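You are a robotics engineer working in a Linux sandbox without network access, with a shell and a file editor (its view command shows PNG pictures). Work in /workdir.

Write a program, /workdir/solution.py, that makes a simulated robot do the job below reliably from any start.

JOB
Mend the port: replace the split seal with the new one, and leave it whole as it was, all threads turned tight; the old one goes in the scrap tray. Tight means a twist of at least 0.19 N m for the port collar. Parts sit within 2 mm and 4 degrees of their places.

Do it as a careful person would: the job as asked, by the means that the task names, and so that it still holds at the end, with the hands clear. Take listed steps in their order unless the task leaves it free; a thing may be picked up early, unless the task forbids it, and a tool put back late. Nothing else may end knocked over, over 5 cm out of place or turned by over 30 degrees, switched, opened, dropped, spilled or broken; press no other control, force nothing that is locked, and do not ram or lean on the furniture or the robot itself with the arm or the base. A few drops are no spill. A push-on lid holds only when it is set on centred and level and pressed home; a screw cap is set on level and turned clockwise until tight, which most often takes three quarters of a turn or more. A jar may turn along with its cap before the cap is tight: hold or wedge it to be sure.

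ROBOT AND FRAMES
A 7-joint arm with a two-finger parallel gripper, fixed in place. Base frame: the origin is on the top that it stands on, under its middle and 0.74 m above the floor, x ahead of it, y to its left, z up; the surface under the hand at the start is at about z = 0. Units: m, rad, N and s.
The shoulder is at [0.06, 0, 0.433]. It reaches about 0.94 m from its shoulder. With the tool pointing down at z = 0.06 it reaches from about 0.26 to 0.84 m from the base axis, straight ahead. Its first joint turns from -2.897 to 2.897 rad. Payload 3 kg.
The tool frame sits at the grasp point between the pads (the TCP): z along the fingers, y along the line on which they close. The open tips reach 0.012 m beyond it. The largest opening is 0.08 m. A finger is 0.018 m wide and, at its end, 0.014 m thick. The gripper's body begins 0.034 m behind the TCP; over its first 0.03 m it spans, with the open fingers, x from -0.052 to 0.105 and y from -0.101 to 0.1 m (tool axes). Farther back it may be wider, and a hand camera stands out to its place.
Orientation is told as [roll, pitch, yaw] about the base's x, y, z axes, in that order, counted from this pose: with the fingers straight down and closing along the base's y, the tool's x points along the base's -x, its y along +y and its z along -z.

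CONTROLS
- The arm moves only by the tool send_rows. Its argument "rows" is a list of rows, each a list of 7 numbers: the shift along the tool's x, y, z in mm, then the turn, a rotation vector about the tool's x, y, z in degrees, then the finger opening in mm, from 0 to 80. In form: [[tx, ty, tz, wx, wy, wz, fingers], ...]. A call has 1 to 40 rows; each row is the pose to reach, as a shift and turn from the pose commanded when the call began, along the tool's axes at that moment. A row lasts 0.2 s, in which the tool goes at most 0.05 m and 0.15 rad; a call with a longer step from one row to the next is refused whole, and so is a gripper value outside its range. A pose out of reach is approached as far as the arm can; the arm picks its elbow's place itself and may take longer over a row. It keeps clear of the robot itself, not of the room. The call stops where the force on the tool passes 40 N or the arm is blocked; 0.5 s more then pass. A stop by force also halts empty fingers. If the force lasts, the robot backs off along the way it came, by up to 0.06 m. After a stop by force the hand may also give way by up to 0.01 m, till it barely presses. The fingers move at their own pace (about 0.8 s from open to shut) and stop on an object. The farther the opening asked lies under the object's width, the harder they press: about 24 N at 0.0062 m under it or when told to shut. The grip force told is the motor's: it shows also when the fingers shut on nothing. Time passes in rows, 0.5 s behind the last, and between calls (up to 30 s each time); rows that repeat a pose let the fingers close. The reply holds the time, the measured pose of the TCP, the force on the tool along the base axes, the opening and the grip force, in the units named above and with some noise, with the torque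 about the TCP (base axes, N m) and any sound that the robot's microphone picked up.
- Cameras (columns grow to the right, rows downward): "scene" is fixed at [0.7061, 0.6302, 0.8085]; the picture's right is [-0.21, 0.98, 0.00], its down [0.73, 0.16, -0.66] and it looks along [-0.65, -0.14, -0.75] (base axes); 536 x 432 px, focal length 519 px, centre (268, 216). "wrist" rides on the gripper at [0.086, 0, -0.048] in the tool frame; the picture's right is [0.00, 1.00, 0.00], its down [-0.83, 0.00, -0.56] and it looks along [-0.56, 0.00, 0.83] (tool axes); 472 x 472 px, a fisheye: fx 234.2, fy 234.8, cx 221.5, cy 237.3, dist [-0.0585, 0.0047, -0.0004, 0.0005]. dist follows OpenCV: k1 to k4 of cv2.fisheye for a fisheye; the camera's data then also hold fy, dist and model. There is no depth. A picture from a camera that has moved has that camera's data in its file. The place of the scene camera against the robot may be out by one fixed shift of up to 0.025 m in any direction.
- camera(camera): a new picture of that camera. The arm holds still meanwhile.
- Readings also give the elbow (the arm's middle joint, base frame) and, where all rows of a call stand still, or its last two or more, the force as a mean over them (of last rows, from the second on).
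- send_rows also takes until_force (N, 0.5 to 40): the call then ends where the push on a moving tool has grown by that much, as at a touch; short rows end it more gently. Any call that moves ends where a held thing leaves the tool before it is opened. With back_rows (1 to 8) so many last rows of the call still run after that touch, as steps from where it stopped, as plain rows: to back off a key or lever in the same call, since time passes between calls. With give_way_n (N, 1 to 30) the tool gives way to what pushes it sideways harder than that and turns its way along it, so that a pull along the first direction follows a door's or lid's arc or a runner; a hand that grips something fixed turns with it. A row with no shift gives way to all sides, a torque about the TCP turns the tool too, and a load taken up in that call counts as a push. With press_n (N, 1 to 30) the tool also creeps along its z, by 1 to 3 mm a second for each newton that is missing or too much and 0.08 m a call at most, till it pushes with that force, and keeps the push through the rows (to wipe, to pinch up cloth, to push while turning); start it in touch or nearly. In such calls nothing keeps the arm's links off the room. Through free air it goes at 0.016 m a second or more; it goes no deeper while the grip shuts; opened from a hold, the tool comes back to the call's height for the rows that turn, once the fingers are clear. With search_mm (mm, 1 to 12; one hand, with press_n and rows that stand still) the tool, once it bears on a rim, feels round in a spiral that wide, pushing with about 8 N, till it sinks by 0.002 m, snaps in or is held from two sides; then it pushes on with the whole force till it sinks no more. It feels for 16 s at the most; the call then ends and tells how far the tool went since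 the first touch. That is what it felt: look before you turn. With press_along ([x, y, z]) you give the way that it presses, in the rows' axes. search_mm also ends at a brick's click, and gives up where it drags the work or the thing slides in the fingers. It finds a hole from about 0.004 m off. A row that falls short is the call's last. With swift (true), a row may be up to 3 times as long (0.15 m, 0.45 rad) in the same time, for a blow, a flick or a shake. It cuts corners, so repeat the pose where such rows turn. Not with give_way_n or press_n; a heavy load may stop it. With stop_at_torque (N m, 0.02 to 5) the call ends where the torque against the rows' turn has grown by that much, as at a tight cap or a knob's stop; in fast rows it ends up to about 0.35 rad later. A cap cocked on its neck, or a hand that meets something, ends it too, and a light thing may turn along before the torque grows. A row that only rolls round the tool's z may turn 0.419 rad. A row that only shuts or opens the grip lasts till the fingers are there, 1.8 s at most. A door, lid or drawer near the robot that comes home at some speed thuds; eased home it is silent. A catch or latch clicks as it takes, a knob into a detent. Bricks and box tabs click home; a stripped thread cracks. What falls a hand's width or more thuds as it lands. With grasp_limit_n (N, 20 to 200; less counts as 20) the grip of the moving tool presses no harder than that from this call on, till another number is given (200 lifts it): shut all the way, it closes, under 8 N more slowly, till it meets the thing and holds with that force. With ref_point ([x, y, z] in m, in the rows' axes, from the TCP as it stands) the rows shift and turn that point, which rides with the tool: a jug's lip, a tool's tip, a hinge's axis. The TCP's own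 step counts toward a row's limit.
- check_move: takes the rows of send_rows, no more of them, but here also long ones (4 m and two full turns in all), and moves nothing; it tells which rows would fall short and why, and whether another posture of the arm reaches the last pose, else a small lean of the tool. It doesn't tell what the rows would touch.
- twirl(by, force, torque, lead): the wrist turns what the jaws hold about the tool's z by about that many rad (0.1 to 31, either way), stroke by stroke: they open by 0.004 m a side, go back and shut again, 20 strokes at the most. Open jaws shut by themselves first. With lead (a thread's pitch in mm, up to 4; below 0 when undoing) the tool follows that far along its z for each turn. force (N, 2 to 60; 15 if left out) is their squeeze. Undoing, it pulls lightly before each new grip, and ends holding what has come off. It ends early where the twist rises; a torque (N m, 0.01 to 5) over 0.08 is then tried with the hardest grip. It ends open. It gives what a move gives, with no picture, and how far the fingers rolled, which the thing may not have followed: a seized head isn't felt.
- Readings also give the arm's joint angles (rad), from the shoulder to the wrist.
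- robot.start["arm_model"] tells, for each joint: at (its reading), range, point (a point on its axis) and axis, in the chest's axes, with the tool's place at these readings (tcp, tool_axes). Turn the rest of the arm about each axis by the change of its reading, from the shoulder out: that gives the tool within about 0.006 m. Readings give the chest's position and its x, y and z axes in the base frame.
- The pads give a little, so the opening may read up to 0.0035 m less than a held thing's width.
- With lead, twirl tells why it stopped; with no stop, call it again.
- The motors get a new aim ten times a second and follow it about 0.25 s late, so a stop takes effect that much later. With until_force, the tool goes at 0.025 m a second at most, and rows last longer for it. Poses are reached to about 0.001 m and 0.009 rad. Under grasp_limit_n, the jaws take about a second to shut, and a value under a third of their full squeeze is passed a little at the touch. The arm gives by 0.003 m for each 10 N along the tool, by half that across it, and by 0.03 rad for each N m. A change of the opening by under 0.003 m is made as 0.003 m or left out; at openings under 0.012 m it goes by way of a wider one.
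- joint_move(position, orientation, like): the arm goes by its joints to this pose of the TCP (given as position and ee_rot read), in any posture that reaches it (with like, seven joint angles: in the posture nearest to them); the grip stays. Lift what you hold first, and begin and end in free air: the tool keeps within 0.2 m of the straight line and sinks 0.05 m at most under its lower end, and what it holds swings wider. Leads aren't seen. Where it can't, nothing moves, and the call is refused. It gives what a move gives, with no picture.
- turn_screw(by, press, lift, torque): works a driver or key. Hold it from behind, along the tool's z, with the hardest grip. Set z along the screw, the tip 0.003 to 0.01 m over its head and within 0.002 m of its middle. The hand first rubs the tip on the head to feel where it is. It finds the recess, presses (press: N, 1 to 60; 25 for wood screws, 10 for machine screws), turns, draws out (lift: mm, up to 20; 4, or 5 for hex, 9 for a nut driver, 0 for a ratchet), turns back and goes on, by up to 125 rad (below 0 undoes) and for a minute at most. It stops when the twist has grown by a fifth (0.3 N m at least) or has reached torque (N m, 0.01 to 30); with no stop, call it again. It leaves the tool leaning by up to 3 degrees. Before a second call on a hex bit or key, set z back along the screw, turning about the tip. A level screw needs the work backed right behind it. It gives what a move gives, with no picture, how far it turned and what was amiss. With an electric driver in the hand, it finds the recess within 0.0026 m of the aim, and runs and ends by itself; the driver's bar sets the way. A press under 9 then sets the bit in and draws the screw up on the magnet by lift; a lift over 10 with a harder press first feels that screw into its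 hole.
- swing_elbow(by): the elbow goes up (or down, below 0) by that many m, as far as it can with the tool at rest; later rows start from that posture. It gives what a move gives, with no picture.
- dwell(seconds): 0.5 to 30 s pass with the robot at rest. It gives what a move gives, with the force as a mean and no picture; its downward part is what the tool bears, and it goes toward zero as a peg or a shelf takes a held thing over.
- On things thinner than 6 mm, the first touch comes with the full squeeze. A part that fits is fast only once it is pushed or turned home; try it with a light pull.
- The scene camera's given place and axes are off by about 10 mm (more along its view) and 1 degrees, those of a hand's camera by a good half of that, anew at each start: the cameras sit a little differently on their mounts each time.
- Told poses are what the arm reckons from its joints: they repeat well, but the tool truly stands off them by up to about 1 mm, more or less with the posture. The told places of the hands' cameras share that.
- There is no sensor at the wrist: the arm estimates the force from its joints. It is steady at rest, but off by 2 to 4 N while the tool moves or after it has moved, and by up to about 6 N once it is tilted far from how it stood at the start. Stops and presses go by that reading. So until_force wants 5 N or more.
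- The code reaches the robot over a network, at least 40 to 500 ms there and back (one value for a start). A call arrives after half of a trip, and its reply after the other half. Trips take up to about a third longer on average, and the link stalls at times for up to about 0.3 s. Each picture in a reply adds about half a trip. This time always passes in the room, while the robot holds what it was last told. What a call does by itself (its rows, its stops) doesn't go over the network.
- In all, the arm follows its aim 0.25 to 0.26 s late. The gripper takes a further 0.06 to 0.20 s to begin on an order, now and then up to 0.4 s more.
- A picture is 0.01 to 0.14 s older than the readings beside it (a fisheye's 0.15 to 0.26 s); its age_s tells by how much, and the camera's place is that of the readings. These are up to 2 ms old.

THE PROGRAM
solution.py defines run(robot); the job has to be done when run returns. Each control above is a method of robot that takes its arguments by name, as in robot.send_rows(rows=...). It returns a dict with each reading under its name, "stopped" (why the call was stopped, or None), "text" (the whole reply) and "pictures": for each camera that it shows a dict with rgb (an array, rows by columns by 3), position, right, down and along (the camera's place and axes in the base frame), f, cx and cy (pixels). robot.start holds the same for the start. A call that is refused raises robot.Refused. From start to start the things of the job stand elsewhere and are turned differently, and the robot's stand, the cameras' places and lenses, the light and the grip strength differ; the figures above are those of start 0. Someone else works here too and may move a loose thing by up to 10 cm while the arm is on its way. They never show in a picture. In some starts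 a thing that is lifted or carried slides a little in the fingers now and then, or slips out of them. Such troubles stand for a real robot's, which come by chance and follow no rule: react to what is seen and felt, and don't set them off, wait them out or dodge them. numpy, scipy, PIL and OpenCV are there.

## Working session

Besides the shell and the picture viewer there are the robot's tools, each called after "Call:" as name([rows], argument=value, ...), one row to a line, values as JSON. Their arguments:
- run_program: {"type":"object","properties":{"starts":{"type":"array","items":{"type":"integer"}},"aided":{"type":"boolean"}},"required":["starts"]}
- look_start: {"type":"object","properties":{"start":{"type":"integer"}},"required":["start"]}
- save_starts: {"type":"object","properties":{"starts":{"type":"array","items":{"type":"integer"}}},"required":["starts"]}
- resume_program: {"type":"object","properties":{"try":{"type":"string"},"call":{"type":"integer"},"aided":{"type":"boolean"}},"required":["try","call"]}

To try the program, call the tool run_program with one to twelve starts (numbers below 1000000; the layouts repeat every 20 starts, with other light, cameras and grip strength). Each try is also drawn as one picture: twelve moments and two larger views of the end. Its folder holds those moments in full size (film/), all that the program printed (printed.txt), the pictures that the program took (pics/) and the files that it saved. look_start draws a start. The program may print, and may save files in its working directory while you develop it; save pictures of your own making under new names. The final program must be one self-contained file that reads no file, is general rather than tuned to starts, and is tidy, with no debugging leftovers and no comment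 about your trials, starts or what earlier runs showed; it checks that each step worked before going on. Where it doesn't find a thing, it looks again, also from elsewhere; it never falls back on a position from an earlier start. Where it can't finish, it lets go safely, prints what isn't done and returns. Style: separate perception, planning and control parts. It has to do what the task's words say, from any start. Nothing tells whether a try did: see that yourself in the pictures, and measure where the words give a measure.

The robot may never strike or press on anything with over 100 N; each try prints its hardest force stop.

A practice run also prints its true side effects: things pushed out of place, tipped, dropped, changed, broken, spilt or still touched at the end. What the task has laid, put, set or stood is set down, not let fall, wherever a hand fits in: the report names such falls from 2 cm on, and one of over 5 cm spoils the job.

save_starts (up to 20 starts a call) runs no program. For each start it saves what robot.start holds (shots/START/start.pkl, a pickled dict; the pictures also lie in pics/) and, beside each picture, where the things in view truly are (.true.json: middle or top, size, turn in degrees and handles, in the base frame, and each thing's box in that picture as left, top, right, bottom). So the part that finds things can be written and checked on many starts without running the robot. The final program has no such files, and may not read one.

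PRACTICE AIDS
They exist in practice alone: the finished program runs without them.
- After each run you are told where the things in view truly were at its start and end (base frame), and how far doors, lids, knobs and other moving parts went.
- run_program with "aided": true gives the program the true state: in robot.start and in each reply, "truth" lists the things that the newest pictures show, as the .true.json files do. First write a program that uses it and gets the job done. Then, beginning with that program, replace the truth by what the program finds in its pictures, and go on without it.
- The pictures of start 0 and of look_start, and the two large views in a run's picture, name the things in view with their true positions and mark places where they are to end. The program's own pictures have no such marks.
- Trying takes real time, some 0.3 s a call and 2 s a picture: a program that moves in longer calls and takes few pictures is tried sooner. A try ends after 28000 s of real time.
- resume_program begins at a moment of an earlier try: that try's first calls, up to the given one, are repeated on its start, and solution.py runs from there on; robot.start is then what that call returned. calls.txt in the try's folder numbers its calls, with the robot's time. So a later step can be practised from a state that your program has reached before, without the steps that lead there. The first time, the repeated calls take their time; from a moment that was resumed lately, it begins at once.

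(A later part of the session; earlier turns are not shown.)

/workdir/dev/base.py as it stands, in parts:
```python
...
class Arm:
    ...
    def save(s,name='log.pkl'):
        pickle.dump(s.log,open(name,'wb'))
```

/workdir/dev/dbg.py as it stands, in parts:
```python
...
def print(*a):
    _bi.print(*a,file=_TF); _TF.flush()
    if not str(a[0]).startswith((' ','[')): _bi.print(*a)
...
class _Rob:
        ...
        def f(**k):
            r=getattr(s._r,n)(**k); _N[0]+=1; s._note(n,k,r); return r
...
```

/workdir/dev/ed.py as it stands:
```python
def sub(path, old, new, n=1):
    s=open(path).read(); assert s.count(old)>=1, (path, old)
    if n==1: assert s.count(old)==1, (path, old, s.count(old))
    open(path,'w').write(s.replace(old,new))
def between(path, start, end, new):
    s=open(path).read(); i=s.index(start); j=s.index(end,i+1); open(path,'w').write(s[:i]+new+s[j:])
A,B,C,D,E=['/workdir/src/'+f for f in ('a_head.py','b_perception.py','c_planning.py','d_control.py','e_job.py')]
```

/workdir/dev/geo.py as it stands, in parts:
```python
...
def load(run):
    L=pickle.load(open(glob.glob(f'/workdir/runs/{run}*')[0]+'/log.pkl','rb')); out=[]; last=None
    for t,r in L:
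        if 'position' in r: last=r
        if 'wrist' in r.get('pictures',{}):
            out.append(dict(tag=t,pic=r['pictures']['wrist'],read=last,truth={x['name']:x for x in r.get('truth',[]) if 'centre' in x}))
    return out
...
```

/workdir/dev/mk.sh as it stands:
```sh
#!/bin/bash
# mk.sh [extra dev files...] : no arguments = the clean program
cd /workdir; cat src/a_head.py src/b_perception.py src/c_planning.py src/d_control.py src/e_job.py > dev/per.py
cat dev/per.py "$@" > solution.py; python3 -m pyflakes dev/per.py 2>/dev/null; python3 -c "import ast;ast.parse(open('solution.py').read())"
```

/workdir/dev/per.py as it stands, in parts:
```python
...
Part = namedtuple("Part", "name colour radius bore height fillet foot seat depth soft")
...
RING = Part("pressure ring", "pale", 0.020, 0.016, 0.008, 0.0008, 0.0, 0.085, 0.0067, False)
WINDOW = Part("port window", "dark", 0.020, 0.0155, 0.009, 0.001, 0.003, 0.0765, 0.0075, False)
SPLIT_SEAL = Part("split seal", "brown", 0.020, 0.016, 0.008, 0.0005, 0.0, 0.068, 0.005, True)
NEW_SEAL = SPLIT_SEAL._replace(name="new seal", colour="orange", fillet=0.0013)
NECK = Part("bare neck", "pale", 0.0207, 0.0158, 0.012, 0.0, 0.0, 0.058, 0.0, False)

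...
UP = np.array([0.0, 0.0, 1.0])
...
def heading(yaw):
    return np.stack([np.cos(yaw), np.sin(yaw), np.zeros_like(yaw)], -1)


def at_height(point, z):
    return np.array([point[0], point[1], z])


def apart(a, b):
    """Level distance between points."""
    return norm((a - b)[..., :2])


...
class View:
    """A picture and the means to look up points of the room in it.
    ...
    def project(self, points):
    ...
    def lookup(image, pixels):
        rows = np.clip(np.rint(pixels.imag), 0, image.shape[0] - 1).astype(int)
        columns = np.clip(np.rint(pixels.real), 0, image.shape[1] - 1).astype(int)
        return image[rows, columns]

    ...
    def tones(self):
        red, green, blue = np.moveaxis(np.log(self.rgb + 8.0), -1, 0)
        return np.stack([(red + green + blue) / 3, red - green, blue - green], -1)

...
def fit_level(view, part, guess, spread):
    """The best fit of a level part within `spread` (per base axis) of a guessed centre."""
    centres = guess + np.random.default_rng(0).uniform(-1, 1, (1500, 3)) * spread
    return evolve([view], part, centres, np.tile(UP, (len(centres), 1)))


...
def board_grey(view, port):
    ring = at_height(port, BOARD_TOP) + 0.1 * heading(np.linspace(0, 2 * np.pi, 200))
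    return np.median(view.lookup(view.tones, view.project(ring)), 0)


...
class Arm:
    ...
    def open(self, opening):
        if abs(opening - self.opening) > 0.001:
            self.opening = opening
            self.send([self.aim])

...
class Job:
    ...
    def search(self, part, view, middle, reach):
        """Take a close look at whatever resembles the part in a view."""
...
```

```bash
cd /workdir && grep -B1 "tops_the_port bare" runs/069_start2198/trace.txt | cut -c1-150; grep -h -B1 "tops_the_port" runs/069_*/trace.txt | grep fit_level | awk '{print $4,$5,$(NF-1),$NF}' | sort | awk '{k=$1" "$2; a[k]=a[k]" "$3$4} END{for(k in a) print k":"a[k]}'; python3 - <<'E'
import pickle,numpy as np
from PIL import Image
L=pickle.load(open('/workdir/runs/069_start2198/log.pkl','rb'))
P=[(t,r) for t,r in L if r.get('pictures') and 'tops_the_port:bare' in t]
ims=[np.array(r['pictures']['wrist']['rgb']) for t,r in P]
print(len(ims),[ (np.round(r['position'],3),np.round(r['ee_rot'],2)) for t,r in P])
Image.fromarray(np.hstack(ims).astype('uint8')).save('/tmp/neck.png')
E
```

```text
    [c355 p45] fit_level bare neck -> [127.4 465.1  56.6] t0.0 e0.70 c0.65 
  [c355 p45] tops_the_port bare neck -> False 
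--
    [c387 p50] fit_level bare neck -> [127.3 465.   56.5] t0.0 e0.70 c0.65 
  [c387 p50] tops_the_port bare neck -> False 
--
    [c415 p55] fit_level bare neck -> [127.2 464.9  56.5] t0.0 e0.70 c0.73 
  [c415 p55] tops_the_port bare neck -> True 
new seal: e0.79c1.00 e0.79c1.00 e0.80c1.00 e0.80c1.00 e0.81c1.00 e0.81c1.00 e0.81c1.00 e0.81c1.00 e0.82c1.00 e0.83c1.00 e0.84c1.00 e0.84c1.00
port window: e0.68c1.00 e0.69c1.00 e0.71c1.00 e0.71c1.00 e0.71c1.00 e0.74c1.00 e0.76c1.00 e0.76c1.00 e0.76c1.00 e0.77c1.00 e0.77c1.00 e0.80c1.00
bare neck: e0.61c0.69 e0.65c0.98 e0.66c0.73 e0.68c0.73 e0.68c0.73 e0.69c0.62 e0.69c0.62 e0.69c0.77 e0.70c0.65 e0.70c0.65 e0.70c0.73 e0.72c0.73 e0.72c0.75 e0.72c1.00 e0.72c1.00 e0.72c1.00 e0.73c1.00
pressure ring: e0.80c1.00 e0.83c1.00 e0.85c1.00 e0.85c1.00 e0.85c1.00 e0.85c1.00 e0.87c1.00 e0.87c1.00 e0.87c1.00 e0.88c1.00 e0.88c1.00 e0.91c1.00Traceback (most recent call last):
  File "<stdin>", line 6, in <module>
KeyError: 'position'
```

View /tmp/neck.png

```text
The path /tmp/neck.png does not exist. Please provide a valid path.
```

```bash
cd /workdir && cat src/b_perception.py
```

```text
# =============================================================================
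# Perception
# =============================================================================

# Colour classes by log brightness, log red/green and log blue/green, each
# counted from the grey of the board.
COLOURS = {
    "teal": lambda light, red, blue: red < -0.75,
    "greenish": lambda light, red, blue: (red < -0.45) & (blue < 0.15),
    "red": lambda light, red, blue: (red > 0.5) & (blue > -0.3 * red),
    "orange": lambda light, red, blue: (red > 0.33) & (blue < -0.4 * red),
    "brown": lambda light, red, blue: (abs(red - 0.22) < 0.15) & (blue < -0.04) & (light < 0.0),
    "dark": lambda light, red, blue: (light < -0.55) & (abs(red + 0.06) < 0.15) & (blue > -0.06),
    "pale": lambda light, red, blue: (light > -0.55) & (abs(red + 0.03) < 0.1) & (abs(blue) < 0.07),
}
NEUTRAL = np.array([4.9, -0.03, 0.0])

Fit = namedtuple("Fit", "spot edge colour")     # with the shares of outline and colour that match
Marks = namedtuple("Marks", "points pixels normals")   # the normals' lengths are weights


class View:
    """A picture and the means to look up points of the room in it.

    Pixels are complex numbers, column + 1j * row.  `mount` is the shift and
    the turn, in camera axes, from the camera's told place to its true one.
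    """

    def __init__(self, picture, mount=np.zeros(6), grey=NEUTRAL, tool=None, opening=0.0):
        self.picture, self.mount, self.grey = picture, mount, grey
        self.tool, self.opening = tool, opening
        self.told_axes = np.array([picture["right"], picture["down"], picture["along"]]).T
        self.rgb = cv2.GaussianBlur(picture["rgb"].astype(np.float32), (0, 0), 0.7)

    @property
    def eye(self):
        return self.picture["position"] + self.told_axes @ self.mount[:3]

    def project(self, points):
        lens = self.picture
        seen = (points - self.eye) @ (self.told_axes @ turn(self.mount[3:]))
        side = np.hypot(seen[..., 0], seen[..., 1]) + 1e-12
        if "dist" in lens:
            angle = np.minimum(np.arctan2(side, seen[..., 2]), 1.8)
            scale = angle * np.polyval([*lens["dist"][::-1], 1.0], angle ** 2) / side
        else:
            scale = 1.0 / np.maximum(seen[..., 2], 1e-3)
        return (lens["cx"] + lens["f"] * scale * seen[..., 0]
                + 1j * (lens["cy"] + lens.get("fy", lens["f"]) * scale * seen[..., 1]))

    @staticmethod
    def lookup(image, pixels):
        rows = np.clip(np.rint(pixels.imag), 0, image.shape[0] - 1).astype(int)
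        columns = np.clip(np.rint(pixels.real), 0, image.shape[1] - 1).astype(int)
        return image[rows, columns]

    @cached_property
    def clear(self):
        """Where the picture shows the room, rather than its border or the hand."""
        mask = np.zeros(self.rgb.shape[:2], np.uint8)
        mask[2:-2, 2:-2] = 1
        if self.tool is not None:
            rows, columns = np.indices(mask.shape)
            mask[np.hypot(columns - self.picture["cx"], rows - self.picture["cy"]) > self.picture["f"]] = 0
            for points in hand_pieces(self.opening):
                pixels = self.project(self.tool.position + points @ self.tool.axes.T)
                corners = np.stack([pixels.real, pixels.imag], -1).astype(np.int32)
                cv2.fillConvexPoly(mask, cv2.convexHull(corners), 0)
        return mask > 0

    @cached_property
    def tones(self):
        red, green, blue = np.moveaxis(np.log(self.rgb + 8.0), -1, 0)
        return np.stack([(red + green + blue) / 3, red - green, blue - green], -1)

    def shows(self, colour, points):
        """Whether the picture has this colour at each point."""
        pixels = self.project(points)
        tones = self.lookup(self.tones, pixels) - self.grey
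        return COLOURS[colour](*np.moveaxis(tones, -1, 0)) & self.lookup(self.clear, pixels)

    @cached_property
    def edges(self):
        """Edge maps from blurred to sharp: up to 1 long, at twice the gradient's angle."""
        level = np.sqrt(self.rgb + 8.0)
        gradient = cv2.Sobel(level, -1, 1, 0) + 1j * cv2.Sobel(level, -1, 0, 1)
        power = (abs(gradient) ** 2).sum(-1)
        floor = 5.0 * np.median(power[self.clear])
        field = (gradient ** 2).sum(-1) / (cv2.dilate(power, np.ones((3, 3))) + floor) * self.clear

        def blurred(sigma):
            return (cv2.GaussianBlur(field.real, (0, 0), sigma)
                    + 1j * cv2.GaussianBlur(field.imag, (0, 0), sigma)) * max(sigma, 1.0)
        return {"coarse": blurred(2.4), "medium": blurred(1.2), "fine": field}


def rim(part, centres, axes, eye, count):
    """Axes turned toward the eye, directions round the rim, and the eye's distance from the axis."""
    sight = eye - centres
    axes = axes * np.where(dot(sight, axes) < 0, -1.0, 1.0)[:, None]
    across = unit(np.cross(axes, sight + 1e-7))
    toward = np.cross(across, axes)
    offset = dot(sight, toward)
    graze = np.arccos(part.radius / np.maximum(offset, part.radius))
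    angles = np.tile((np.arange(count) + 0.5) * 2 * np.pi / count, (len(centres), 1))
    angles = np.column_stack([angles, graze, -graze])[..., None]
    return axes[:, None], np.cos(angles) * toward[:, None] + np.sin(angles) * across[:, None], offset


def outline(part, centres, axes, eye, count):
    """Points on the outline of a part in many spots, and the short step along it at each.

    The outline is the silhouette and, if an end is seen, the rim of the hole.
    """
    axes, radial, offset = rim(part, centres, axes, eye, count)
    radial, grazing = radial[:, :count], radial[:, count:]
    centres = centres[:, None]
    face = centres + axes * part.height / 2
    around = np.cross(axes, radial) * 2 * np.pi / count

    sight = eye - face - part.radius * radial
    over_face, over_wall = dot(sight, axes)[..., None], dot(sight, radial)[..., None]
    outward = unit(over_face * radial - over_wall * axes)
    end = np.sign(dot(outward, axes))[..., None] * axes
    outer = centres + end * part.height / 2 + part.radius * radial + part.fillet * (outward - radial - end)
    outer_step = around * part.radius * ((over_face > 0) | (over_wall > 0))
    inner = face + np.where(over_face > 0, part.bore, part.radius) * radial
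    inner_step = around * np.where(over_face > 0, 0.6 * part.bore, part.radius * (over_wall > 0))
    sides = [centres + part.radius * grazing + axes * part.height * share for share in (-0.33, 0.0, 0.33)]
    side_step = np.repeat(axes * part.height / 3 * (offset > 1.5 * part.radius)[:, None, None], 6, 1)
    return np.concatenate([outer, inner, *sides], 1), np.concatenate([outer_step, inner_step, side_step], 1)


def edge_match(view, part, centres, axes, sharpness, count=24):
    """For each spot, the share of the outline that lies on edges of the picture."""
    points, steps = outline(part, centres, axes, view.eye, count)
    pixels = view.project(points)
    along = view.project(points + 0.01 * steps) - pixels
    length = abs(along) + 1e-12
    agreement = -(view.lookup(view.edges[sharpness], pixels) * (along / length).conj() ** 2).real
    seen = (length * view.lookup(view.clear, pixels)).sum(1)
    return (length * agreement).sum(1) / np.maximum(seen, 0.6 * length.sum(1))


def colour_match(view, part, centres, axes, count=16):
    """For each spot, the share of the part's near face that has its colour."""
    axes, radial, _ = rim(part, centres, axes, view.eye, count)
    points = centres[:, None] + axes * (part.height / 2 - 0.001) + radial[:, :count] * (part.radius - 0.002)
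    seen = view.lookup(view.clear, view.project(points)).sum(1)
    return view.shows(part.colour, points).sum(1) / np.maximum(seen, 0.6 * count)


def merit(views, part, centres, axes, sharpness, count=24):
    edge = np.mean([edge_match(view, part, centres, axes, sharpness, count) for view in views], 0)
    colour = np.mean([colour_match(view, part, centres, axes) for view in views], 0)
    return edge * (0.3 + 0.7 * colour) + (0.0 if part.colour == "pale" else 0.2) * colour


def mark_edges(view, part, spot, reach):
    """Pair points of the part's outline with the strongest edge within `reach` pixels of each."""
    points, steps = (array[0] for array in outline(part, spot.centre[None], spot.axis[None], view.eye, 72))
    pixels = view.project(points)
    along = view.project(points + 0.01 * steps) - pixels
    normals = 1j * along / (abs(along) + 1e-12)
    offsets = np.arange(-reach - 0.75, reach + 0.8, 0.25)
    probes = pixels[:, None] + offsets * normals[:, None]
    profile = cv2.remap(view.rgb, probes.real.astype(np.float32), probes.imag.astype(np.float32), cv2.INTER_LINEAR)
    strength, offsets = norm(profile[:, 6:] - profile[:, :-6]), offsets[3:-3]
    best, peak = strength.argmax(1), strength.max(1)
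    weight = np.maximum(strength - 0.8 * peak[:, None], 0) * (abs(offsets - offsets[best, None]) < 1.3) + 1e-9
    found = pixels + normals * dot(weight, offsets) / weight.sum(1)
    good = (peak > 4) & (best > 0) & (best < len(offsets) - 1) & (abs(along) > 0) & view.lookup(view.clear, found)
    trust = np.where(norm(np.cross(points - spot.centre, spot.axis)) > part.bore + 0.001, 1.0, 0.3)
    return Marks(points[good], found[good], (trust * normals)[good])


def misses(view, marks, points):
    return ((view.project(points) - marks.pixels) * marks.normals.conj()).real


def refine(views, part, spot, may_tilt=0.1):
    """Settle a part's spot on the edges that the views show."""
    for reach in (3.0, 2.0, 2.0):
        marks = [mark_edges(view, part, spot, reach) for view in views]

        def residuals(change):
            rotation = turn(change[3:] * may_tilt)
            return np.concatenate([change] + [
                misses(view, mark, spot.centre + 0.003 * change[:3] + (mark.points - spot.centre) @ rotation.T)
                for view, mark in zip(views, marks)])
        change = least_squares(residuals, np.zeros(6), loss="cauchy", f_scale=0.6, max_nfev=25).x
        spot = Spot(spot.centre + 0.003 * change[:3], turn(change[3:] * may_tilt) @ spot.axis)
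    return judge(views, part, spot)


def judge(views, part, spot):
    centres, axes = spot.centre[None], spot.axis[None]
    return Fit(spot, min(edge_match(view, part, centres, axes, "fine", 72)[0] for view in views),
               np.mean([colour_match(view, part, centres, axes, 48)[0] for view in views]))


def evolve(views, part, centres, axes, floor=None):
    """Breed the best of many candidate spots to fit the views ever more finely.

    Given the `floor` as a function of place, the part may tilt as long as it does not sink in.
    """
    random = np.random.default_rng(0)
    for sharpness, keep, shift in (("coarse", 60, 0.002), ("coarse", 40, 0.0015), ("medium", 25, 0.001),
                                   ("medium", 10, 0.0005), ("fine", 1, 0.0)):
        scores = merit(views, part, centres, axes, sharpness)
        if floor:
            scores -= centres[:, 2] < floor(centres) + part.height / 2 - 0.004
        parents = np.tile(np.argsort(-scores)[:keep], 900 // keep)
        noise = shift * random.normal(size=(2, len(parents), 3)) * (np.arange(len(parents)) >= keep)[:, None]
        centres = centres[parents] + noise[0]
        axes = unit(axes[parents] + (50.0 if floor else 0.0) * noise[1])
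    return refine(views, part, Spot(centres[0], axes[0]), 0.1 if floor else 0.0)


def fit_level(view, part, guess, spread):
    """The best fit of a level part within `spread` (per base axis) of a guessed centre."""
    centres = guess + np.random.default_rng(0).uniform(-1, 1, (1500, 3)) * spread
    return evolve([view], part, centres, np.tile(UP, (len(centres), 1)))


def fit_loose(views, part, guess, floor, spread=0.012, depth=0.0):
    """The best fit of a part that may lie any way near a guessed spot, or `depth` off it along the first sight."""
    random = np.random.default_rng(0)
    count = 6000
    centres = (guess.centre + random.uniform(-spread, spread, (count, 3))
               + random.uniform(-depth, depth, (count, 1)) * unit(guess.centre - views[0].eye))
    kinds = [UP, guess.axis, heading(random.uniform(0, np.pi, count)), unit(random.normal(size=(count, 3)))]
    axes = np.choose(random.integers(len(kinds), size=(count, 1)), kinds)
    return evolve(views, part, centres, unit(axes + 0.05 * random.normal(size=(count, 3))), floor)


def top_axis(view, part, spot):
    """The part's axis, pointing to its top.  Only the collar's ends differ: a flat lip and a wide mouth."""
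    if part != COLLAR:
        return spot.axis if spot.axis[2] > 0 else -spot.axis
    axes, radial, _ = rim(part, spot.centre[None], spot.axis[None], view.eye, 24)
    face = spot.centre + axes[0] * part.height / 2
    inner, outer = (view.lookup(view.tones, view.project(face + radius * radial[0]))[:, 0]
                    for radius in (part.bore + 0.0025, part.radius - 0.0018))
    return axes[0, 0] if np.median(abs(inner - outer)) < 0.25 else -axes[0, 0]


def likely_places(view, part, centres, count):
    """The few of many candidate places that look most like the part lying level, best first."""
    centres = centres[view.lookup(view.clear, view.project(centres))]
    scores = np.concatenate([np.zeros(0)] + [merit([view], part, chunk, np.tile(UP, (len(chunk), 1)), "coarse", 16)
                             for chunk in np.array_split(centres, len(centres) // 4000 + 1) if len(chunk)])
    places = []
    while len(places) < count and scores.max(initial=0.0) > 0.12:
        places.append(centres[scores.argmax()])
        scores[apart(centres, places[-1]) < 0.02] = 0.0
    return places


def calibrate(views, guess):
    """Find the camera's true mount from views of the collar on the port.

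    Returns the mount, the port's place and the median miss in pixels.
    """
    mount = np.zeros(6)
    spots = [fit_level(view, COLLAR, guess, 0.018).spot for view in views]
    for reach in (2.0, 3.0, 2.0, 2.0):
        marks = [mark_edges(view, COLLAR, spot, reach) for view, spot in zip(views, spots)]

        def residuals(unknown):
            centre = guess + 0.005 * at_height(unknown[6:], 0.0)
            for view in views:
                view.mount = unknown[:6] * np.repeat([0.005, 0.01], 3)
            return np.concatenate([0.5 * unknown[:6]] + [misses(view, mark, mark.points - spot.centre + centre)
                                                         for view, mark, spot in zip(views, marks, spots)])
        rough = least_squares(residuals, np.zeros(8), loss="soft_l1").x
        unknown = least_squares(residuals, rough, loss="cauchy", f_scale=0.6).x
        miss = np.median(abs(residuals(unknown)))
        mount, guess = views[0].mount, guess + 0.005 * at_height(unknown[6:], 0.0)
        spots = [Spot(guess, UP)] * len(views)
    return mount, guess, miss


Patch = namedtuple("Patch", "centre yaw length width")


def colour_patches(view, colour, middle, reach, least_area):
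    """Rectangles round the patches of a colour on the level plane through `middle`, with gaps bridged."""
    step = reach / 250
    points = grid(middle, reach, step)
    mask = cv2.medianBlur(view.shows(colour, points).astype(np.uint8), 3)
    mask = cv2.morphologyEx(mask, cv2.MORPH_CLOSE, np.ones((2 * int(0.018 / step) + 1,) * 2))
    patches = []
    for contour in cv2.findContours(mask, cv2.RETR_EXTERNAL, cv2.CHAIN_APPROX_SIMPLE)[0]:
        if cv2.contourArea(cv2.convexHull(contour)) * step ** 2 > least_area:
            centre, (a, b), angle = cv2.minAreaRect(contour)
            patches.append(Patch(points[0, 0] + step * at_height(centre, 0.0),
                                 np.radians(angle + 90 * (b > a)), step * max(a, b), step * min(a, b)))
    return patches


def housing_patches(view, middle, reach):
    """Teal patches of about the housing's size, those with most bare board round them first."""
    def board_round(patch):
        ring = at_height(patch.centre, BOARD_TOP) + 0.1 * heading(np.linspace(0, 2 * np.pi, 60))
        return view.shows("pale", ring).mean() + view.shows("teal", grid(patch.centre, 0.04, 0.004)).mean()
    patches = colour_patches(view, "teal", at_height(middle, HOUSING_TOP), reach, 0.003)
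    return sorted((patch for patch in patches if patch.length < 0.2), key=board_round, reverse=True)


def board_grey(view, port):
    ring = at_height(port, BOARD_TOP) + 0.1 * heading(np.linspace(0, 2 * np.pi, 200))
    return np.median(view.lookup(view.tones, view.project(ring)), 0)


def leaflet_prints(view, port, side):
    """How many points beyond the board on this side of the port show the leaflet's greenish prints."""
    points = grid(at_height(port, 0.06), 0.35, 0.005)
    return (view.shows("greenish", points) & ((points - port) @ side > 0.12)).sum()


def leaflet_foot(view, port, side):
    """The way from the port to the leaflet's lower edge, where the table's colour ends; None if it is not there."""
    if leaflet_prints(view, port, side) < 30:
        return None
    distances = np.arange(0.143, 0.2, 0.001)
    strip = port + distances[:, None, None] * side + np.linspace(-0.1, 0.1, 40)[:, None] * np.cross(UP, side)
    profile = np.median(view.lookup(view.tones, view.project(strip)), 1)[:, 1:]
    return (distances[np.argmax(norm(profile - profile[0]) > 0.15)] - 0.004) * side


def tray_patches(view, middle, reach):
    """Red patches that may be the tray or a piece of it, the largest first."""
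    patches = colour_patches(view, "red", at_height(middle, TRAY_RIM), reach, 0.001)
    return sorted((patch for patch in patches if patch.length < 0.15), key=lambda patch: -patch.width)


def bare_board(view, places, radius):
    """For each place, whether the view shows nothing but the board round it."""
    disc = grid(np.zeros(3), radius, 0.005).reshape(-1, 3)
    return view.shows("pale", places[:, None] + disc[norm(disc) <= radius]).mean(1) > 0.97


def came_along(before, after, colour, middle, reach):
    """Whether the coloured thing at `middle` moved with the hand between two views."""
    points = grid(middle, reach, reach / 60)
    was = before.shows(colour, points)
    moved = points + after.tool.position - before.tool.position
    both = before.lookup(before.clear, before.project(points)) & after.lookup(after.clear, after.project(points))
    return ((was ^ after.shows(colour, moved)) & both).sum() < ((was ^ after.shows(colour, points)) & both).sum()


def matches(fit):
    return fit.edge > 0.33 and fit.colour > 0.45
```

```bash
cd /workdir && cat > /tmp/g.py <<'E'
import pickle,glob,numpy as np,sys
from PIL import Image
sys.path.insert(0,'dev'); from per import *
ims=[]
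for d in ('2198','2318','2478','217','2400'):
    L=pickle.load(open(f'runs/069_start{d}/log.pkl','rb'))
    P=[(i,r) for i,(t,r) in enumerate(L) if r.get('pictures') and 'tops_the_port:bare' in t]
    print(d,len(P))
    for i,r in (P if d=='2198' else P[:1]):
        pic=r['pictures']['wrist']; v=View(pic); port=np.array([0.127,0.466,0.064]) if d[-2:] in('98','18','78') else np.array([0.163,0.573,0.064])
        c=v.project(port); x,y=int(c.real),int(c.imag)
        im=Image.fromarray(np.array(pic['rgb']).astype('uint8')).crop((x-80,y-80,x+80,y+80)).resize((320,320),Image.LANCZOS); ims.append(np.array(im))
ims+= [ims[0]*0]*(8-len(ims))
Image.fromarray(np.vstack([np.hstack(ims[:4]),np.hstack(ims[4:8])])).save('/tmp/neck.png')
E
python3 /tmp/g.py
```

```text
2198 3
2318 1
2478 1
217 2
2400 1
```

View /tmp/neck.png

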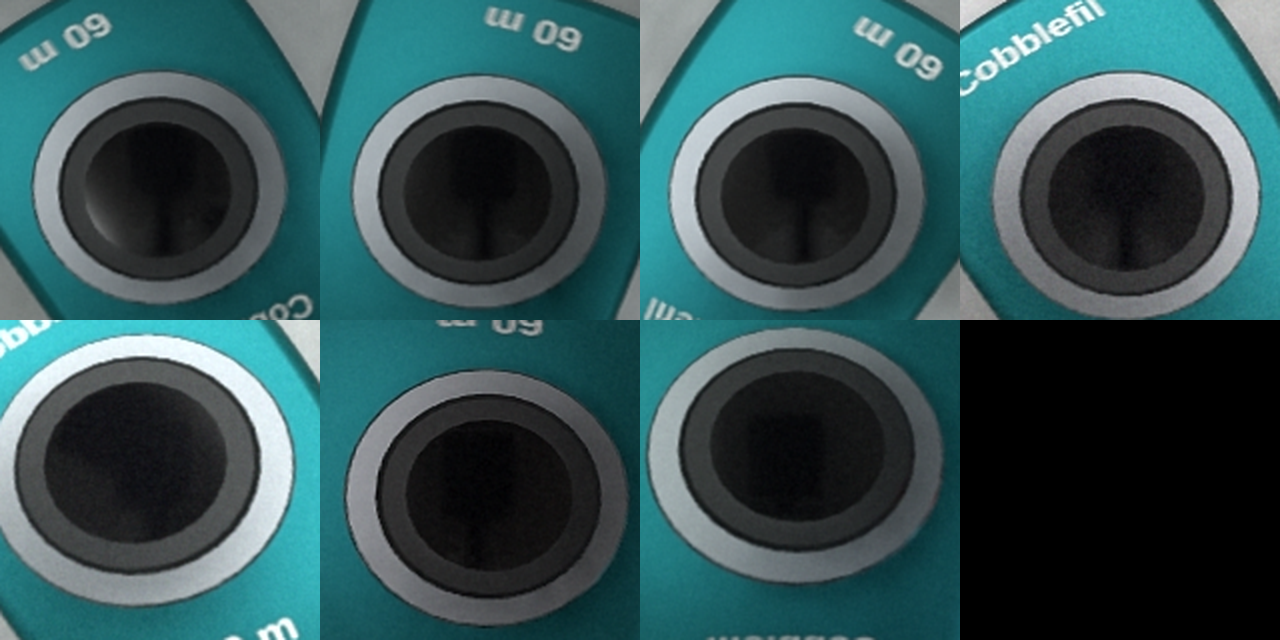

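```bash
cd /workdir && cat > dev/necktones.py <<'E'
import pickle,glob,numpy as np,sys
sys.path.insert(0,'dev'); from per import *
np.set_printoptions(precision=2,suppress=True,linewidth=200)
out=[]
for d in sorted(glob.glob('runs/0[3-9]*')):
    try: L=pickle.load(open(d+'/log.pkl','rb'))
    except Exception: continue
    if not isinstance(L,list) or not L or not isinstance(L[0][0],str): continue
    P=[(i,t,r) for i,(t,r) in enumerate(L) if 'wrist' in (r.get('pictures') or {})]
    N=[x for x in P if x[1].endswith('tops_the_port:bare neck')]
    if not N: continue
    port=at_height(N[0][2]['pictures']['wrist']['position'],0.0)
    G=[x for x in P if x[1]=='get_bearings' and x[2]['pictures']['wrist']['position'][2]>0.33 and apart(np.array(x[2]['pictures']['wrist']['position']),port)<0.06]
    if not G: continue
    grey=board_grey(View(G[0][2]['pictures']['wrist']),port)
    for part,sel in ((NECK,N[:2]),(SPLIT_SEAL,[x for x in P if x[1].endswith('scrap/find:split seal')][:1]),(WINDOW,[x for x in P if x[1].endswith('tops_the_port:port window')][:1]),(RING,[x for x in P if x[1].endswith('tops_the_port:pressure ring')][:1])):
        for i,t,r in sel:
            v=View(r['pictures']['wrist'],grey=grey); f=fit_level(v,part,at_height(v.eye,part.seat),(0.012,0.012,0.002))
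            pts=f.spot.centre+(part.height/2-0.001)*UP+(part.radius-0.002)*heading(np.linspace(0,6.28,48))
            out.append((d,part.name,f.edge,v.lookup(v.tones,v.project(pts))-grey))
pickle.dump(out,open('/tmp/tones.pkl','wb'))
for n in ('bare neck','split seal','port window','pressure ring'):
    T=np.array([o[3] for o in out if o[1]==n and o[2]>0.4]); print(n,len(T))
    for k,c in enumerate(('light','red','blue')): print('  ',c,np.percentile(T[...,k],[0,1,5,25,50,75,95,99,100]))
E
timeout 560 python3 dev/necktones.py
```

```text
bare neck 114
   light [-1.13 -0.87 -0.69 -0.45 -0.24 -0.02  0.17  0.23  0.31]
   red [-0.05 -0.04 -0.03 -0.02 -0.02 -0.01 -0.01 -0.    0.01]
   blue [-0.01 -0.    0.    0.02  0.03  0.03  0.04  0.05  0.06]
split seal 87
   light [-1.94 -1.35 -0.88 -0.66 -0.55 -0.45 -0.33 -0.27 -0.17]
   red [0.03 0.11 0.13 0.14 0.14 0.15 0.16 0.16 0.2 ]
   blue [-0.14 -0.12 -0.11 -0.11 -0.1  -0.09 -0.08 -0.07  0.01]
port window 74
   light [-1.53 -1.42 -1.33 -1.14 -1.01 -0.86 -0.68 -0.58 -0.53]
   red [-0.16 -0.1  -0.03 -0.01 -0.    0.    0.01  0.03  0.05]
   blue [-0.05 -0.03 -0.01 -0.    0.01  0.02  0.03  0.04  0.08]
pressure ring 76
   light [-2.01 -0.97 -0.32 -0.1   0.1   0.33  0.47  0.55  0.63]
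   red [-0.03 -0.01 -0.    0.    0.01  0.01  0.03  0.06  0.25]
   blue [-0.04 -0.03 -0.02 -0.01 -0.01 -0.    0.01  0.02  0.05]
```

```bash
cd /workdir && python3 - <<'E'
import pickle,numpy as np
np.set_printoptions(precision=2,suppress=True,linewidth=200)
out=pickle.load(open('/tmp/tones.pkl','rb'))
for th in (-0.55,-0.8,-0.9,-1.0):
    for n in ('bare neck','split seal','port window','pressure ring'):
        T=np.array([o[3] for o in out if o[1]==n and o[2]>0.4]); l,r,b=np.moveaxis(T,-1,0)
        s=np.sort(((l>th)&(abs(r+0.03)<0.1)&(abs(b)<0.07)).mean(1)); print(th,n,s[:5],s[-5:])
E
grep -h "fit_loose pressure ring\|fit_level pressure ring" runs/0[4-6]*/trace.txt | grep -o "e0\.[0-9]* c[01]\.[0-9]*" | awk '{e=substr($1,2);c=substr($2,2); if(e>0.5) print c}' | sort | uniq -c | head -12
```

```text
-0.55 bare neck [0.33 0.46 0.5  0.52 0.52] [1. 1. 1. 1. 1.]
-0.55 split seal [0. 0. 0. 0. 0.] [0. 0. 0. 0. 0.]
-0.55 port window [0. 0. 0. 0. 0.] [0.   0.   0.   0.04 0.19]
-0.55 pressure ring [0.54 0.62 0.94 0.98 1.  ] [1. 1. 1. 1. 1.]
-0.8 bare neck [0.71 0.75 0.77 0.77 0.79] [1. 1. 1. 1. 1.]
-0.8 split seal [0. 0. 0. 0. 0.] [0. 0. 0. 0. 0.]
-0.8 port window [0. 0. 0. 0. 0.] [0.54 0.6  0.6  0.71 1.  ]
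-0.8 pressure ring [0.56 0.65 0.98 1.   1.  ] [1. 1. 1. 1. 1.]
-0.9 bare neck [0.81 0.83 0.85 0.88 0.92] [1. 1. 1. 1. 1.]
-0.9 split seal [0. 0. 0. 0. 0.] [0. 0. 0. 0. 0.]
-0.9 port window [0. 0. 0. 0. 0.] [0.73 0.77 0.81 0.96 1.  ]
-0.9 pressure ring [0.58 0.65 0.98 1.   1.  ] [1. 1. 1. 1. 1.]
-1.0 bare neck [0.9 0.9 1.  1.  1. ] [1. 1. 1. 1. 1.]
-1.0 split seal [0. 0. 0. 0. 0.] [0. 0. 0. 0. 0.]
-1.0 port window [0. 0. 0. 0. 0.] [1. 1. 1. 1. 1.]
-1.0 pressure ring [0.58 0.65 0.98 1.   1.  ] [1. 1. 1. 1. 1.]
      2 0.00
      1 0.02
      1 0.19
      1 0.21
      1 0.60
      1 0.69
      1 0.73
      1 0.75
      1 0.80
      2 0.81
      1 0.83
      1 0.84
```

```bash
cd /workdir && python3 - <<'E'
import pickle,numpy as np
out=pickle.load(open('/tmp/tones.pkl','rb'))
for d,n,e,T in out:
    l,r,b=T.T; s=((l>-0.55)&(abs(r+0.03)<0.1)&(abs(b)<0.07)).mean()
    if n=='pressure ring' and s<0.95 or n=='bare neck' and e<0.55: print(d,n,round(e,2),round(s,2))
E
grep -H -B1 "tops_the_port.*False" runs/0[4-6]*/trace.txt | grep fit_level | grep -v "bare neck" | cut -c1-150; echo; grep -H "tops_the_port bare neck -> False" runs/0[3-6]*/trace.txt | cut -d: -f1 | uniq -c; echo; grep -H "inspect.*-> None" runs/0[4-6]*/trace.txt | cut -c6-90 | awk '{print $1,$5,$6}' | sort | uniq -c | sort -rn | head -20
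```

```text
runs/036_start55 pressure ring 0.78 0.94
runs/036_start64 bare neck 0.25 0.67
runs/036_start64 pressure ring 0.44 0.62
runs/051_start100 bare neck 0.37 0.56
runs/051_start100 pressure ring 0.5 0.54
runs/051_start92 bare neck 0.28 0.42
runs/051_start92 pressure ring 0.3 0.52
runs/069_start2378 bare neck 0.32 0.67

      1 runs/031_start20/trace.txt
      1 runs/031_start21/trace.txt
      3 runs/034_start33/trace.txt
      1 runs/034_start39/trace.txt
     22 runs/034_start40/trace.txt
      1 runs/035_start52/trace.txt
      1 runs/035_start54/trace.txt
      1 runs/036_start36/trace.txt
      1 runs/036_start57/trace.txt
      1 runs/046_start66/trace.txt
      1 runs/046_start68/trace.txt
      1 runs/050_start71/trace.txt
      2 runs/050_start77/trace.txt
      2 runs/051_start96/trace.txt
      1 runs/069_start217/trace.txt
      2 runs/069_start2198/trace.txt
      2 runs/069_start2311/trace.txt

     33 046_start75/trace.txt: split seal
     13 051_start100/trace.txt: pressure ring
     12 040_start49/trace.txt: new seal
      5 051_start99/trace.txt: pressure ring
      5 051_start85/trace.txt: port window
      5 050_start83/trace.txt: port window
      5 046_start82/trace.txt: port window
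      5 046_start75/trace.txt: port window
      4 051_start87/trace.txt: new seal
      4 050_start77/trace.txt: pressure ring
      4 046_start75/trace.txt: pressure ring
      3 042_start59/trace.txt: split seal
      2 051_start99/trace.txt: split seal
      2 051_start92/trace.txt: port collar
      2 051_start91/trace.txt: new seal
      2 051_start90/trace.txt: split seal
      2 051_start88/trace.txt: new seal
      2 050_start78/trace.txt: port collar
      2 044_start49/trace.txt: port collar
      1 069_start2198/trace.txt: new seal
```

```bash
cd /workdir && grep -h "fit_level bare neck" runs/034_start40/trace.txt | head -3 | cut -c1-120; grep -n "pressure ring\|Trying\|DROP\|drop" runs/051_start100/trace.txt | cut -c1-140 | sed -n 8,30p; tail -3 runs/051_start100/printed.txt
```

```text
67:[c214 p27] lay_aside pressure ring -> False | T [250. 648.  12.] t0
68:      [c218 p28] fit_loose pressure ring -> [250.4 648.3  10.3] t6.2 e0.84 c1.00 | T [250. 648.  12.] t0
69:      [c222 p29] fit_loose pressure ring -> [250.5 648.1  12.5] t2.2 e0.71 c1.00 | T [250. 648.  12.] t0
70:    [c222 p29] inspect pressure ring -> [250.4 648.2  12. ] t0.0 | T [250. 648.  12.] t0
71:  [c222 p29] find pressure ring -> [250.4 648.2  12. ] t0.0 | T [250. 648.  12.] t0
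72:[c222 p29] lay_aside pressure ring -> True | T [250. 648.  12.] t0
118:  DROP new seal from [ 70.1 430.9  76.4]
137:  DROP new seal from [ 88.8 529.8  88. ]
183:      [c459 p65] fit_loose pressure ring -> [250.6 648.    9.8] t3.2 e0.78 c1.00 | T [250. 648.  12.] t0
184:      [c463 p66] fit_loose pressure ring -> [250.7 647.9  12.3] t2.3 e0.55 c1.00 | T [250. 648.  12.] t0
185:    [c463 p66] inspect pressure ring -> [250.6 648.   12. ] t0.0 | T [250. 648.  12.] t0
186:  [c463 p66] find pressure ring -> [250.6 648.   12. ] t0.0 | T [250. 648.  12.] t0
187:    [c463 p66] plan_grasp pressure ring -> [250.6 648.   21.6] y1.31 l0 o55 | T [250. 648.  12.] t0
189:  [c470 p66] take pressure ring -> None | T [251. 648.  27.] t0
190:  DROP pressure ring from [224.8 633.9 106.5]
191:  [c474 p66] tops_the_port port window -> EXC Slipped('provoked pressure ring') | T [164. 574.  77.] t0
192:[c474 p66] fit pressure ring -> EXC Slipped('provoked pressure ring') | T [225. 633.  12.] t0
193: note provoked pressure ring
195:      [c479 p67] fit_loose pressure ring -> [225.3 632.4   9.6] t1.9 e0.79 c1.00 | T [225. 633.  12.] t0
196:      [c484 p68] fit_loose pressure ring -> [225.2 632.5  12.4] t3.3 e0.54 c1.00 | T [225. 633.  12.] t0
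197:    [c484 p68] inspect pressure ring -> [225.3 632.4  12. ] t0.0 | T [225. 633.  12.] t0
198:  [c484 p68] find pressure ring -> [225.3 632.4  12. ] t0.0 | T [225. 633.  12.] t0
199:    [c484 p68] plan_grasp pressure ring -> [225.3 632.4  21.6] y-2.36 l0 o55 | T [225. 633.  12.] t0
The port is mended.
setbacks 6
```

```bash
cd /workdir && PYTHONPATH=dev python3 - <<'E'
from ed import *
sub(B,'''    "pale": lambda light, red, blue: (light > -0.55) & (abs(red + 0.03) < 0.1) & (abs(blue) < 0.07),
''','''    "pale": lambda light, red, blue: (light > -0.55) & (abs(red + 0.03) < 0.1) & (abs(blue) < 0.07),
    "grey": lambda light, red, blue: (light > -1.0) & (abs(red + 0.03) < 0.1) & (abs(blue) < 0.08),
''')
sub(B,'''(0.0 if part.colour == "pale" else 0.2)''','''(0.0 if part.colour in ("pale", "grey") else 0.2)''')
sub(A,'''Part("bare neck", "pale",''','''Part("bare neck", "grey",''')
E
dev/mk.sh dev/dbg.py; cat > dev/necktest.py <<'E'
import pickle,glob,numpy as np,sys,re
sys.path.insert(0,'dev'); from per import *
np.set_printoptions(precision=2,suppress=True,linewidth=200)
R=[];Wn=[]
for d in sorted(glob.glob('runs/0[4-9]*')):
    try: L=pickle.load(open(d+'/log.pkl','rb')); tr=open(d+'/trace.txt').read()
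    except Exception: continue
    m=re.findall(r'calibrate  -> \[([^\]]*)\] \[([^\]]*)\]',tr)
    if not m or not isinstance(L[0][0],str): continue
    mount=np.array(m[-1][0].split(),float)/1e3; port=at_height(np.array(m[-1][1].split(),float)/1e3,0)
    P=[(i,t,r) for i,(t,r) in enumerate(L) if 'wrist' in (r.get('pictures') or {})]
    G=[x for x in P if x[1]=='get_bearings' and x[2]['pictures']['wrist']['position'][2]>0.33 and apart(np.array(x[2]['pictures']['wrist']['position']),port)<0.06]
    if not G: continue
    grey=board_grey(View(G[0][2]['pictures']['wrist']),port)
    for i,t,r in [x for x in P if x[1].endswith('tops_the_port:bare neck')][:2]:
        v=View(r['pictures']['wrist'],mount,grey); a,b=(fit_level(v,p,at_height(port,NECK.seat),(0.005,0.005,0.002)) for p in (NECK._replace(colour='pale'),NECK))
        R.append((a.edge,a.colour,b.edge,b.colour,1e3*apart(a.spot.centre,b.spot.centre),1e3*apart(b.spot.centre,port)))
        if b.colour<0.9 or b.edge<0.55: print(d,np.array(R[-1]))
    for i,t,r in [x for x in P if x[1].endswith('tops_the_port:port window')][:1]:
        v=View(r['pictures']['wrist'],mount,grey); b=fit_level(v,NECK,at_height(port,NECK.seat),(0.005,0.005,0.002)); Wn.append((b.edge,b.colour))
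print(len(R)); print(np.percentile(R,[0,5,50,95,100],axis=0)); Wn=np.array(Wn); print('window taken for neck',((Wn[:,0]>0.33)&(Wn[:,1]>0.7)).sum(),len(Wn))
E
timeout 560 python3 dev/necktest.py
```

```text
63
[[0.61 0.62 0.61 1.   0.   0.16]
 [0.63 0.62 0.63 1.   0.   0.23]
 [0.69 0.81 0.69 1.   0.   0.72]
 [0.74 1.   0.73 1.   0.   1.17]
 [0.77 1.   0.77 1.   0.   1.38]]
window taken for neck 46 48
```

```bash
cd /workdir && cat > dev/nearmiss.py <<'E'
import glob,re,sys,collections,numpy as np
np.set_printoptions(precision=2,suppress=True,linewidth=200)
C=collections.defaultdict(list); F=collections.defaultdict(list); n=0; H=collections.defaultdict(list); cal=[]
for d in sorted(sum((glob.glob('runs/'+g) for g in sys.argv[1:]),[])):
    try: tr=open(d+'/trace.txt').read()
    except Exception: continue
    if 'DROP' in tr or 'calibrate' not in tr: continue
    n+=1; lines=tr.split('\n'); h0=0
    for i,l in enumerate(lines):
        m=re.search(r'\] (\w+) ([a-z ]*) -> (.*?)( \||$)',l)
        if not m: continue
        f,p,o=m.group(1),m.group(2),m.group(3).strip()
        if (f in('make_fast','put_on_port','tops_the_port','try_twist','lifts_off') and o=='False') or (f=='inspect' and o=='None') or o.startswith('EXC') and f in('fit','scrap','lay_aside','get_bearings'): C[f,p,o[:45]].append(d[5:].replace('_start',':'))
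        if f=='inspect' and o!='None' and 'EXC' not in o:
            for k in (1,2):
                mm=re.search(r'fit_loose.* e(-?[\d.]+) c([\d.]+)',lines[i-k])
                if mm: F[p].append((float(mm.group(1)),float(mm.group(2))))
        if f=='calibrate': cal.append(float(o.split()[-1])); h0=None
        if f=='feel_top' and 'EXC' not in o:
            if h0 is None: h0=float(o)
            else: H[p].append(1e3*(float(o)-h0))
print(n,'runs')
for k,v in C.items(): print(k,len(v),sorted(set(v))[:6])
for p,v in F.items(): print(p,len(v),'edge',np.percentile(np.array(v)[:,0],[0,2,10,50]),'colour',np.percentile(np.array(v)[:,1],[0,2,10,50]))
for p,v in H.items(): print('proud',p,np.percentile(v,[0,10,50,90,98,100]))
print('calib miss',np.percentile(cal,[50,90,100]))
E
python3 dev/nearmiss.py '04[6-9]*' '05*' '06*' '07*'
```

```text
37 runs
('tops_the_port', 'bare neck', 'False') 10 ['046:66', '046:68', '050:71', '050:77', '069:217', '069:2198']
('try_twist', '', 'False') 35 ['046:66', '046:67', '046:69', '046:76', '046:79', '050:70']
('lay_aside', 'port collar', "EXC Slipped('the part slipped out of the fing") 5 ['046:67', '046:75', '069:2311']
('inspect', 'port collar', 'None') 4 ['046:67', '046:75', '050:78']
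('fit', 'port window', "EXC Setback('the port window has slid in the ") 1 ['046:67']
('fit', 'port window', "EXC Slipped('the part slipped out of the fing") 1 ['046:67']
('scrap', '', "EXC Slipped('the part slipped out of the fing") 6 ['046:68', '046:69', '046:71', '050:71', '050:75', '050:78']
('inspect', 'split seal', 'None') 34 ['046:68', '046:75']
('inspect', 'new seal', 'None') 3 ['046:71', '050:70', '069:2198']
('fit', 'new seal', "EXC Slipped('the part slipped out of the fing") 3 ['046:71', '069:2311']
('inspect', 'pressure ring', 'None') 8 ['046:75', '050:77']
('lay_aside', 'pressure ring', "EXC Snagged('the arm was stopped on its way')") 1 ['046:75']
('inspect', 'port window', 'None') 17 ['046:75', '046:82', '050:71', '050:83', '056:204']
('lay_aside', 'port window', "EXC Snagged('the arm was stopped on its way')") 1 ['046:75']
('scrap', '', "EXC Unfinished('the split seal is nowhere to ") 1 ['046:75']
('fit', 'port collar', "EXC Setback('the port collar met something on") 12 ['046:80']
('lifts_off', '', 'False') 2 ['050:71', '050:83']
('lay_aside', 'port window', "EXC Slipped('the part slipped out of the fing") 4 ['050:71', '056:204', '069:2311']
('scrap', '', "EXC Setback('there was no room to take the sp") 1 ['050:78']
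('make_fast', 'new seal', 'False') 3 ['050:80']
new seal 262 edge [0.64 0.73 0.76 0.83] colour [0.92 1.   1.   1.  ]
port collar 324 edge [0.5  0.59 0.67 0.73] colour [0.99 1.   1.   1.  ]
pressure ring 292 edge [0.37 0.46 0.53 0.72] colour [0.65 0.92 0.99 1.  ]
port window 300 edge [0.33 0.56 0.64 0.76] colour [0.62 0.92 1.   1.  ]
split seal 228 edge [0.46 0.48 0.52 0.59] colour [0.95 1.   1.   1.  ]
proud new seal [-0.4  -0.2   0.    0.2   2.32  2.4 ]
proud port window [-0.9  -0.7  -0.5  -0.35 -0.07  0.  ]
proud pressure ring [-0.3  -0.1   0.    0.25  0.43  0.5 ]
proud port collar [-0.3  -0.19  0.    0.2   0.4   4.6 ]
calib miss [0.17 0.2  0.21]
```

```bash
cd /workdir; grep -n "feel_top\|make_fast\|fit new" runs/050_start80/trace.txt | cut -c1-120 | head -20; tail -2 runs/050_start80/printed.txt
```

```text
11:  [c59 p12] feel_top port collar -> 0.0000 | T [163. 573.  76.] t0
26:    [c81 p17] feel_top port collar -> 0.0002 | T [163. 573.  76.] t0
106:[c325 p46] fit new seal -> 0 | T [163. 575.  70.] t6
112:    [c340 p48] feel_top new seal -> 0.0024 | T [163. 575.  70.] t5
113:  [c340 p48] make_fast new seal -> False | T [163. 575.  70.] t5
123:[c361 p52] fit new seal -> 0 | T [100. 411.  12.] t0
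136:[c400 p58] fit new seal -> 0 | T [163. 574.  71.] t0
142:    [c414 p60] feel_top new seal -> 0.0016 | T [163. 574.  69.] t3
143:  [c414 p60] make_fast new seal -> False | T [163. 574.  69.] t3
153:[c437 p64] fit new seal -> 0 | T [100. 413.  12.] t0
166:[c468 p70] fit new seal -> 0 | T [162. 575.  71.] t1
172:    [c482 p72] feel_top new seal -> 0.0023 | T [163. 575.  70.] t5
173:  [c482 p72] make_fast new seal -> False | T [163. 575.  70.] t5
183:[c505 p76] fit new seal -> 0 | T [100. 412.  12.] t0
196:[c536 p82] fit new seal -> 0 | T [161. 573.  71.] t1
202:    [c549 p84] feel_top new seal -> -0.0000 | T [162. 574.  68.] t0
203:  [c549 p84] make_fast new seal -> True | T [162. 574.  68.] t0
204:[c549 p84] fit new seal -> 1 | T [162. 574.  68.] t0
222:    [c592 p90] feel_top port window -> -0.0007 | T [161. 574.  77.] t0
223:  [c592 p90] make_fast port window -> True | T [161. 574.  77.] t0
The port is mended.
setbacks 0
```

```bash
cd /workdir && rm -rf dev/src_v6 && cp -r src dev/src_v6 && dev/mk.sh && wc -l solution.py && awk 'length>120' solution.py | wc -l && grep -n -i -E "truth|open\(['\"]|pickle|trial|start [0-9]|debug|todo|earlier run" solution.py; python3 - <<'E'
import ast,re
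s=open('/workdir/solution.py').read(); t=ast.parse(s)
names=[n.name for n in ast.walk(t) if isinstance(n,(ast.FunctionDef,ast.ClassDef))]+[x.id for n in t.body if isinstance(n,ast.Assign) for g in n.targets for x in ast.walk(g) if isinstance(x,ast.Name)]
print('unused:',[n for n in set(names) if len(re.findall(r'\b%s\b'%n,s))<2])
E
ls runs | grep -E "start2(2[4-9]|[3-9][0-9])$"
```

```text
1744 solution.py
0
unused: []
```

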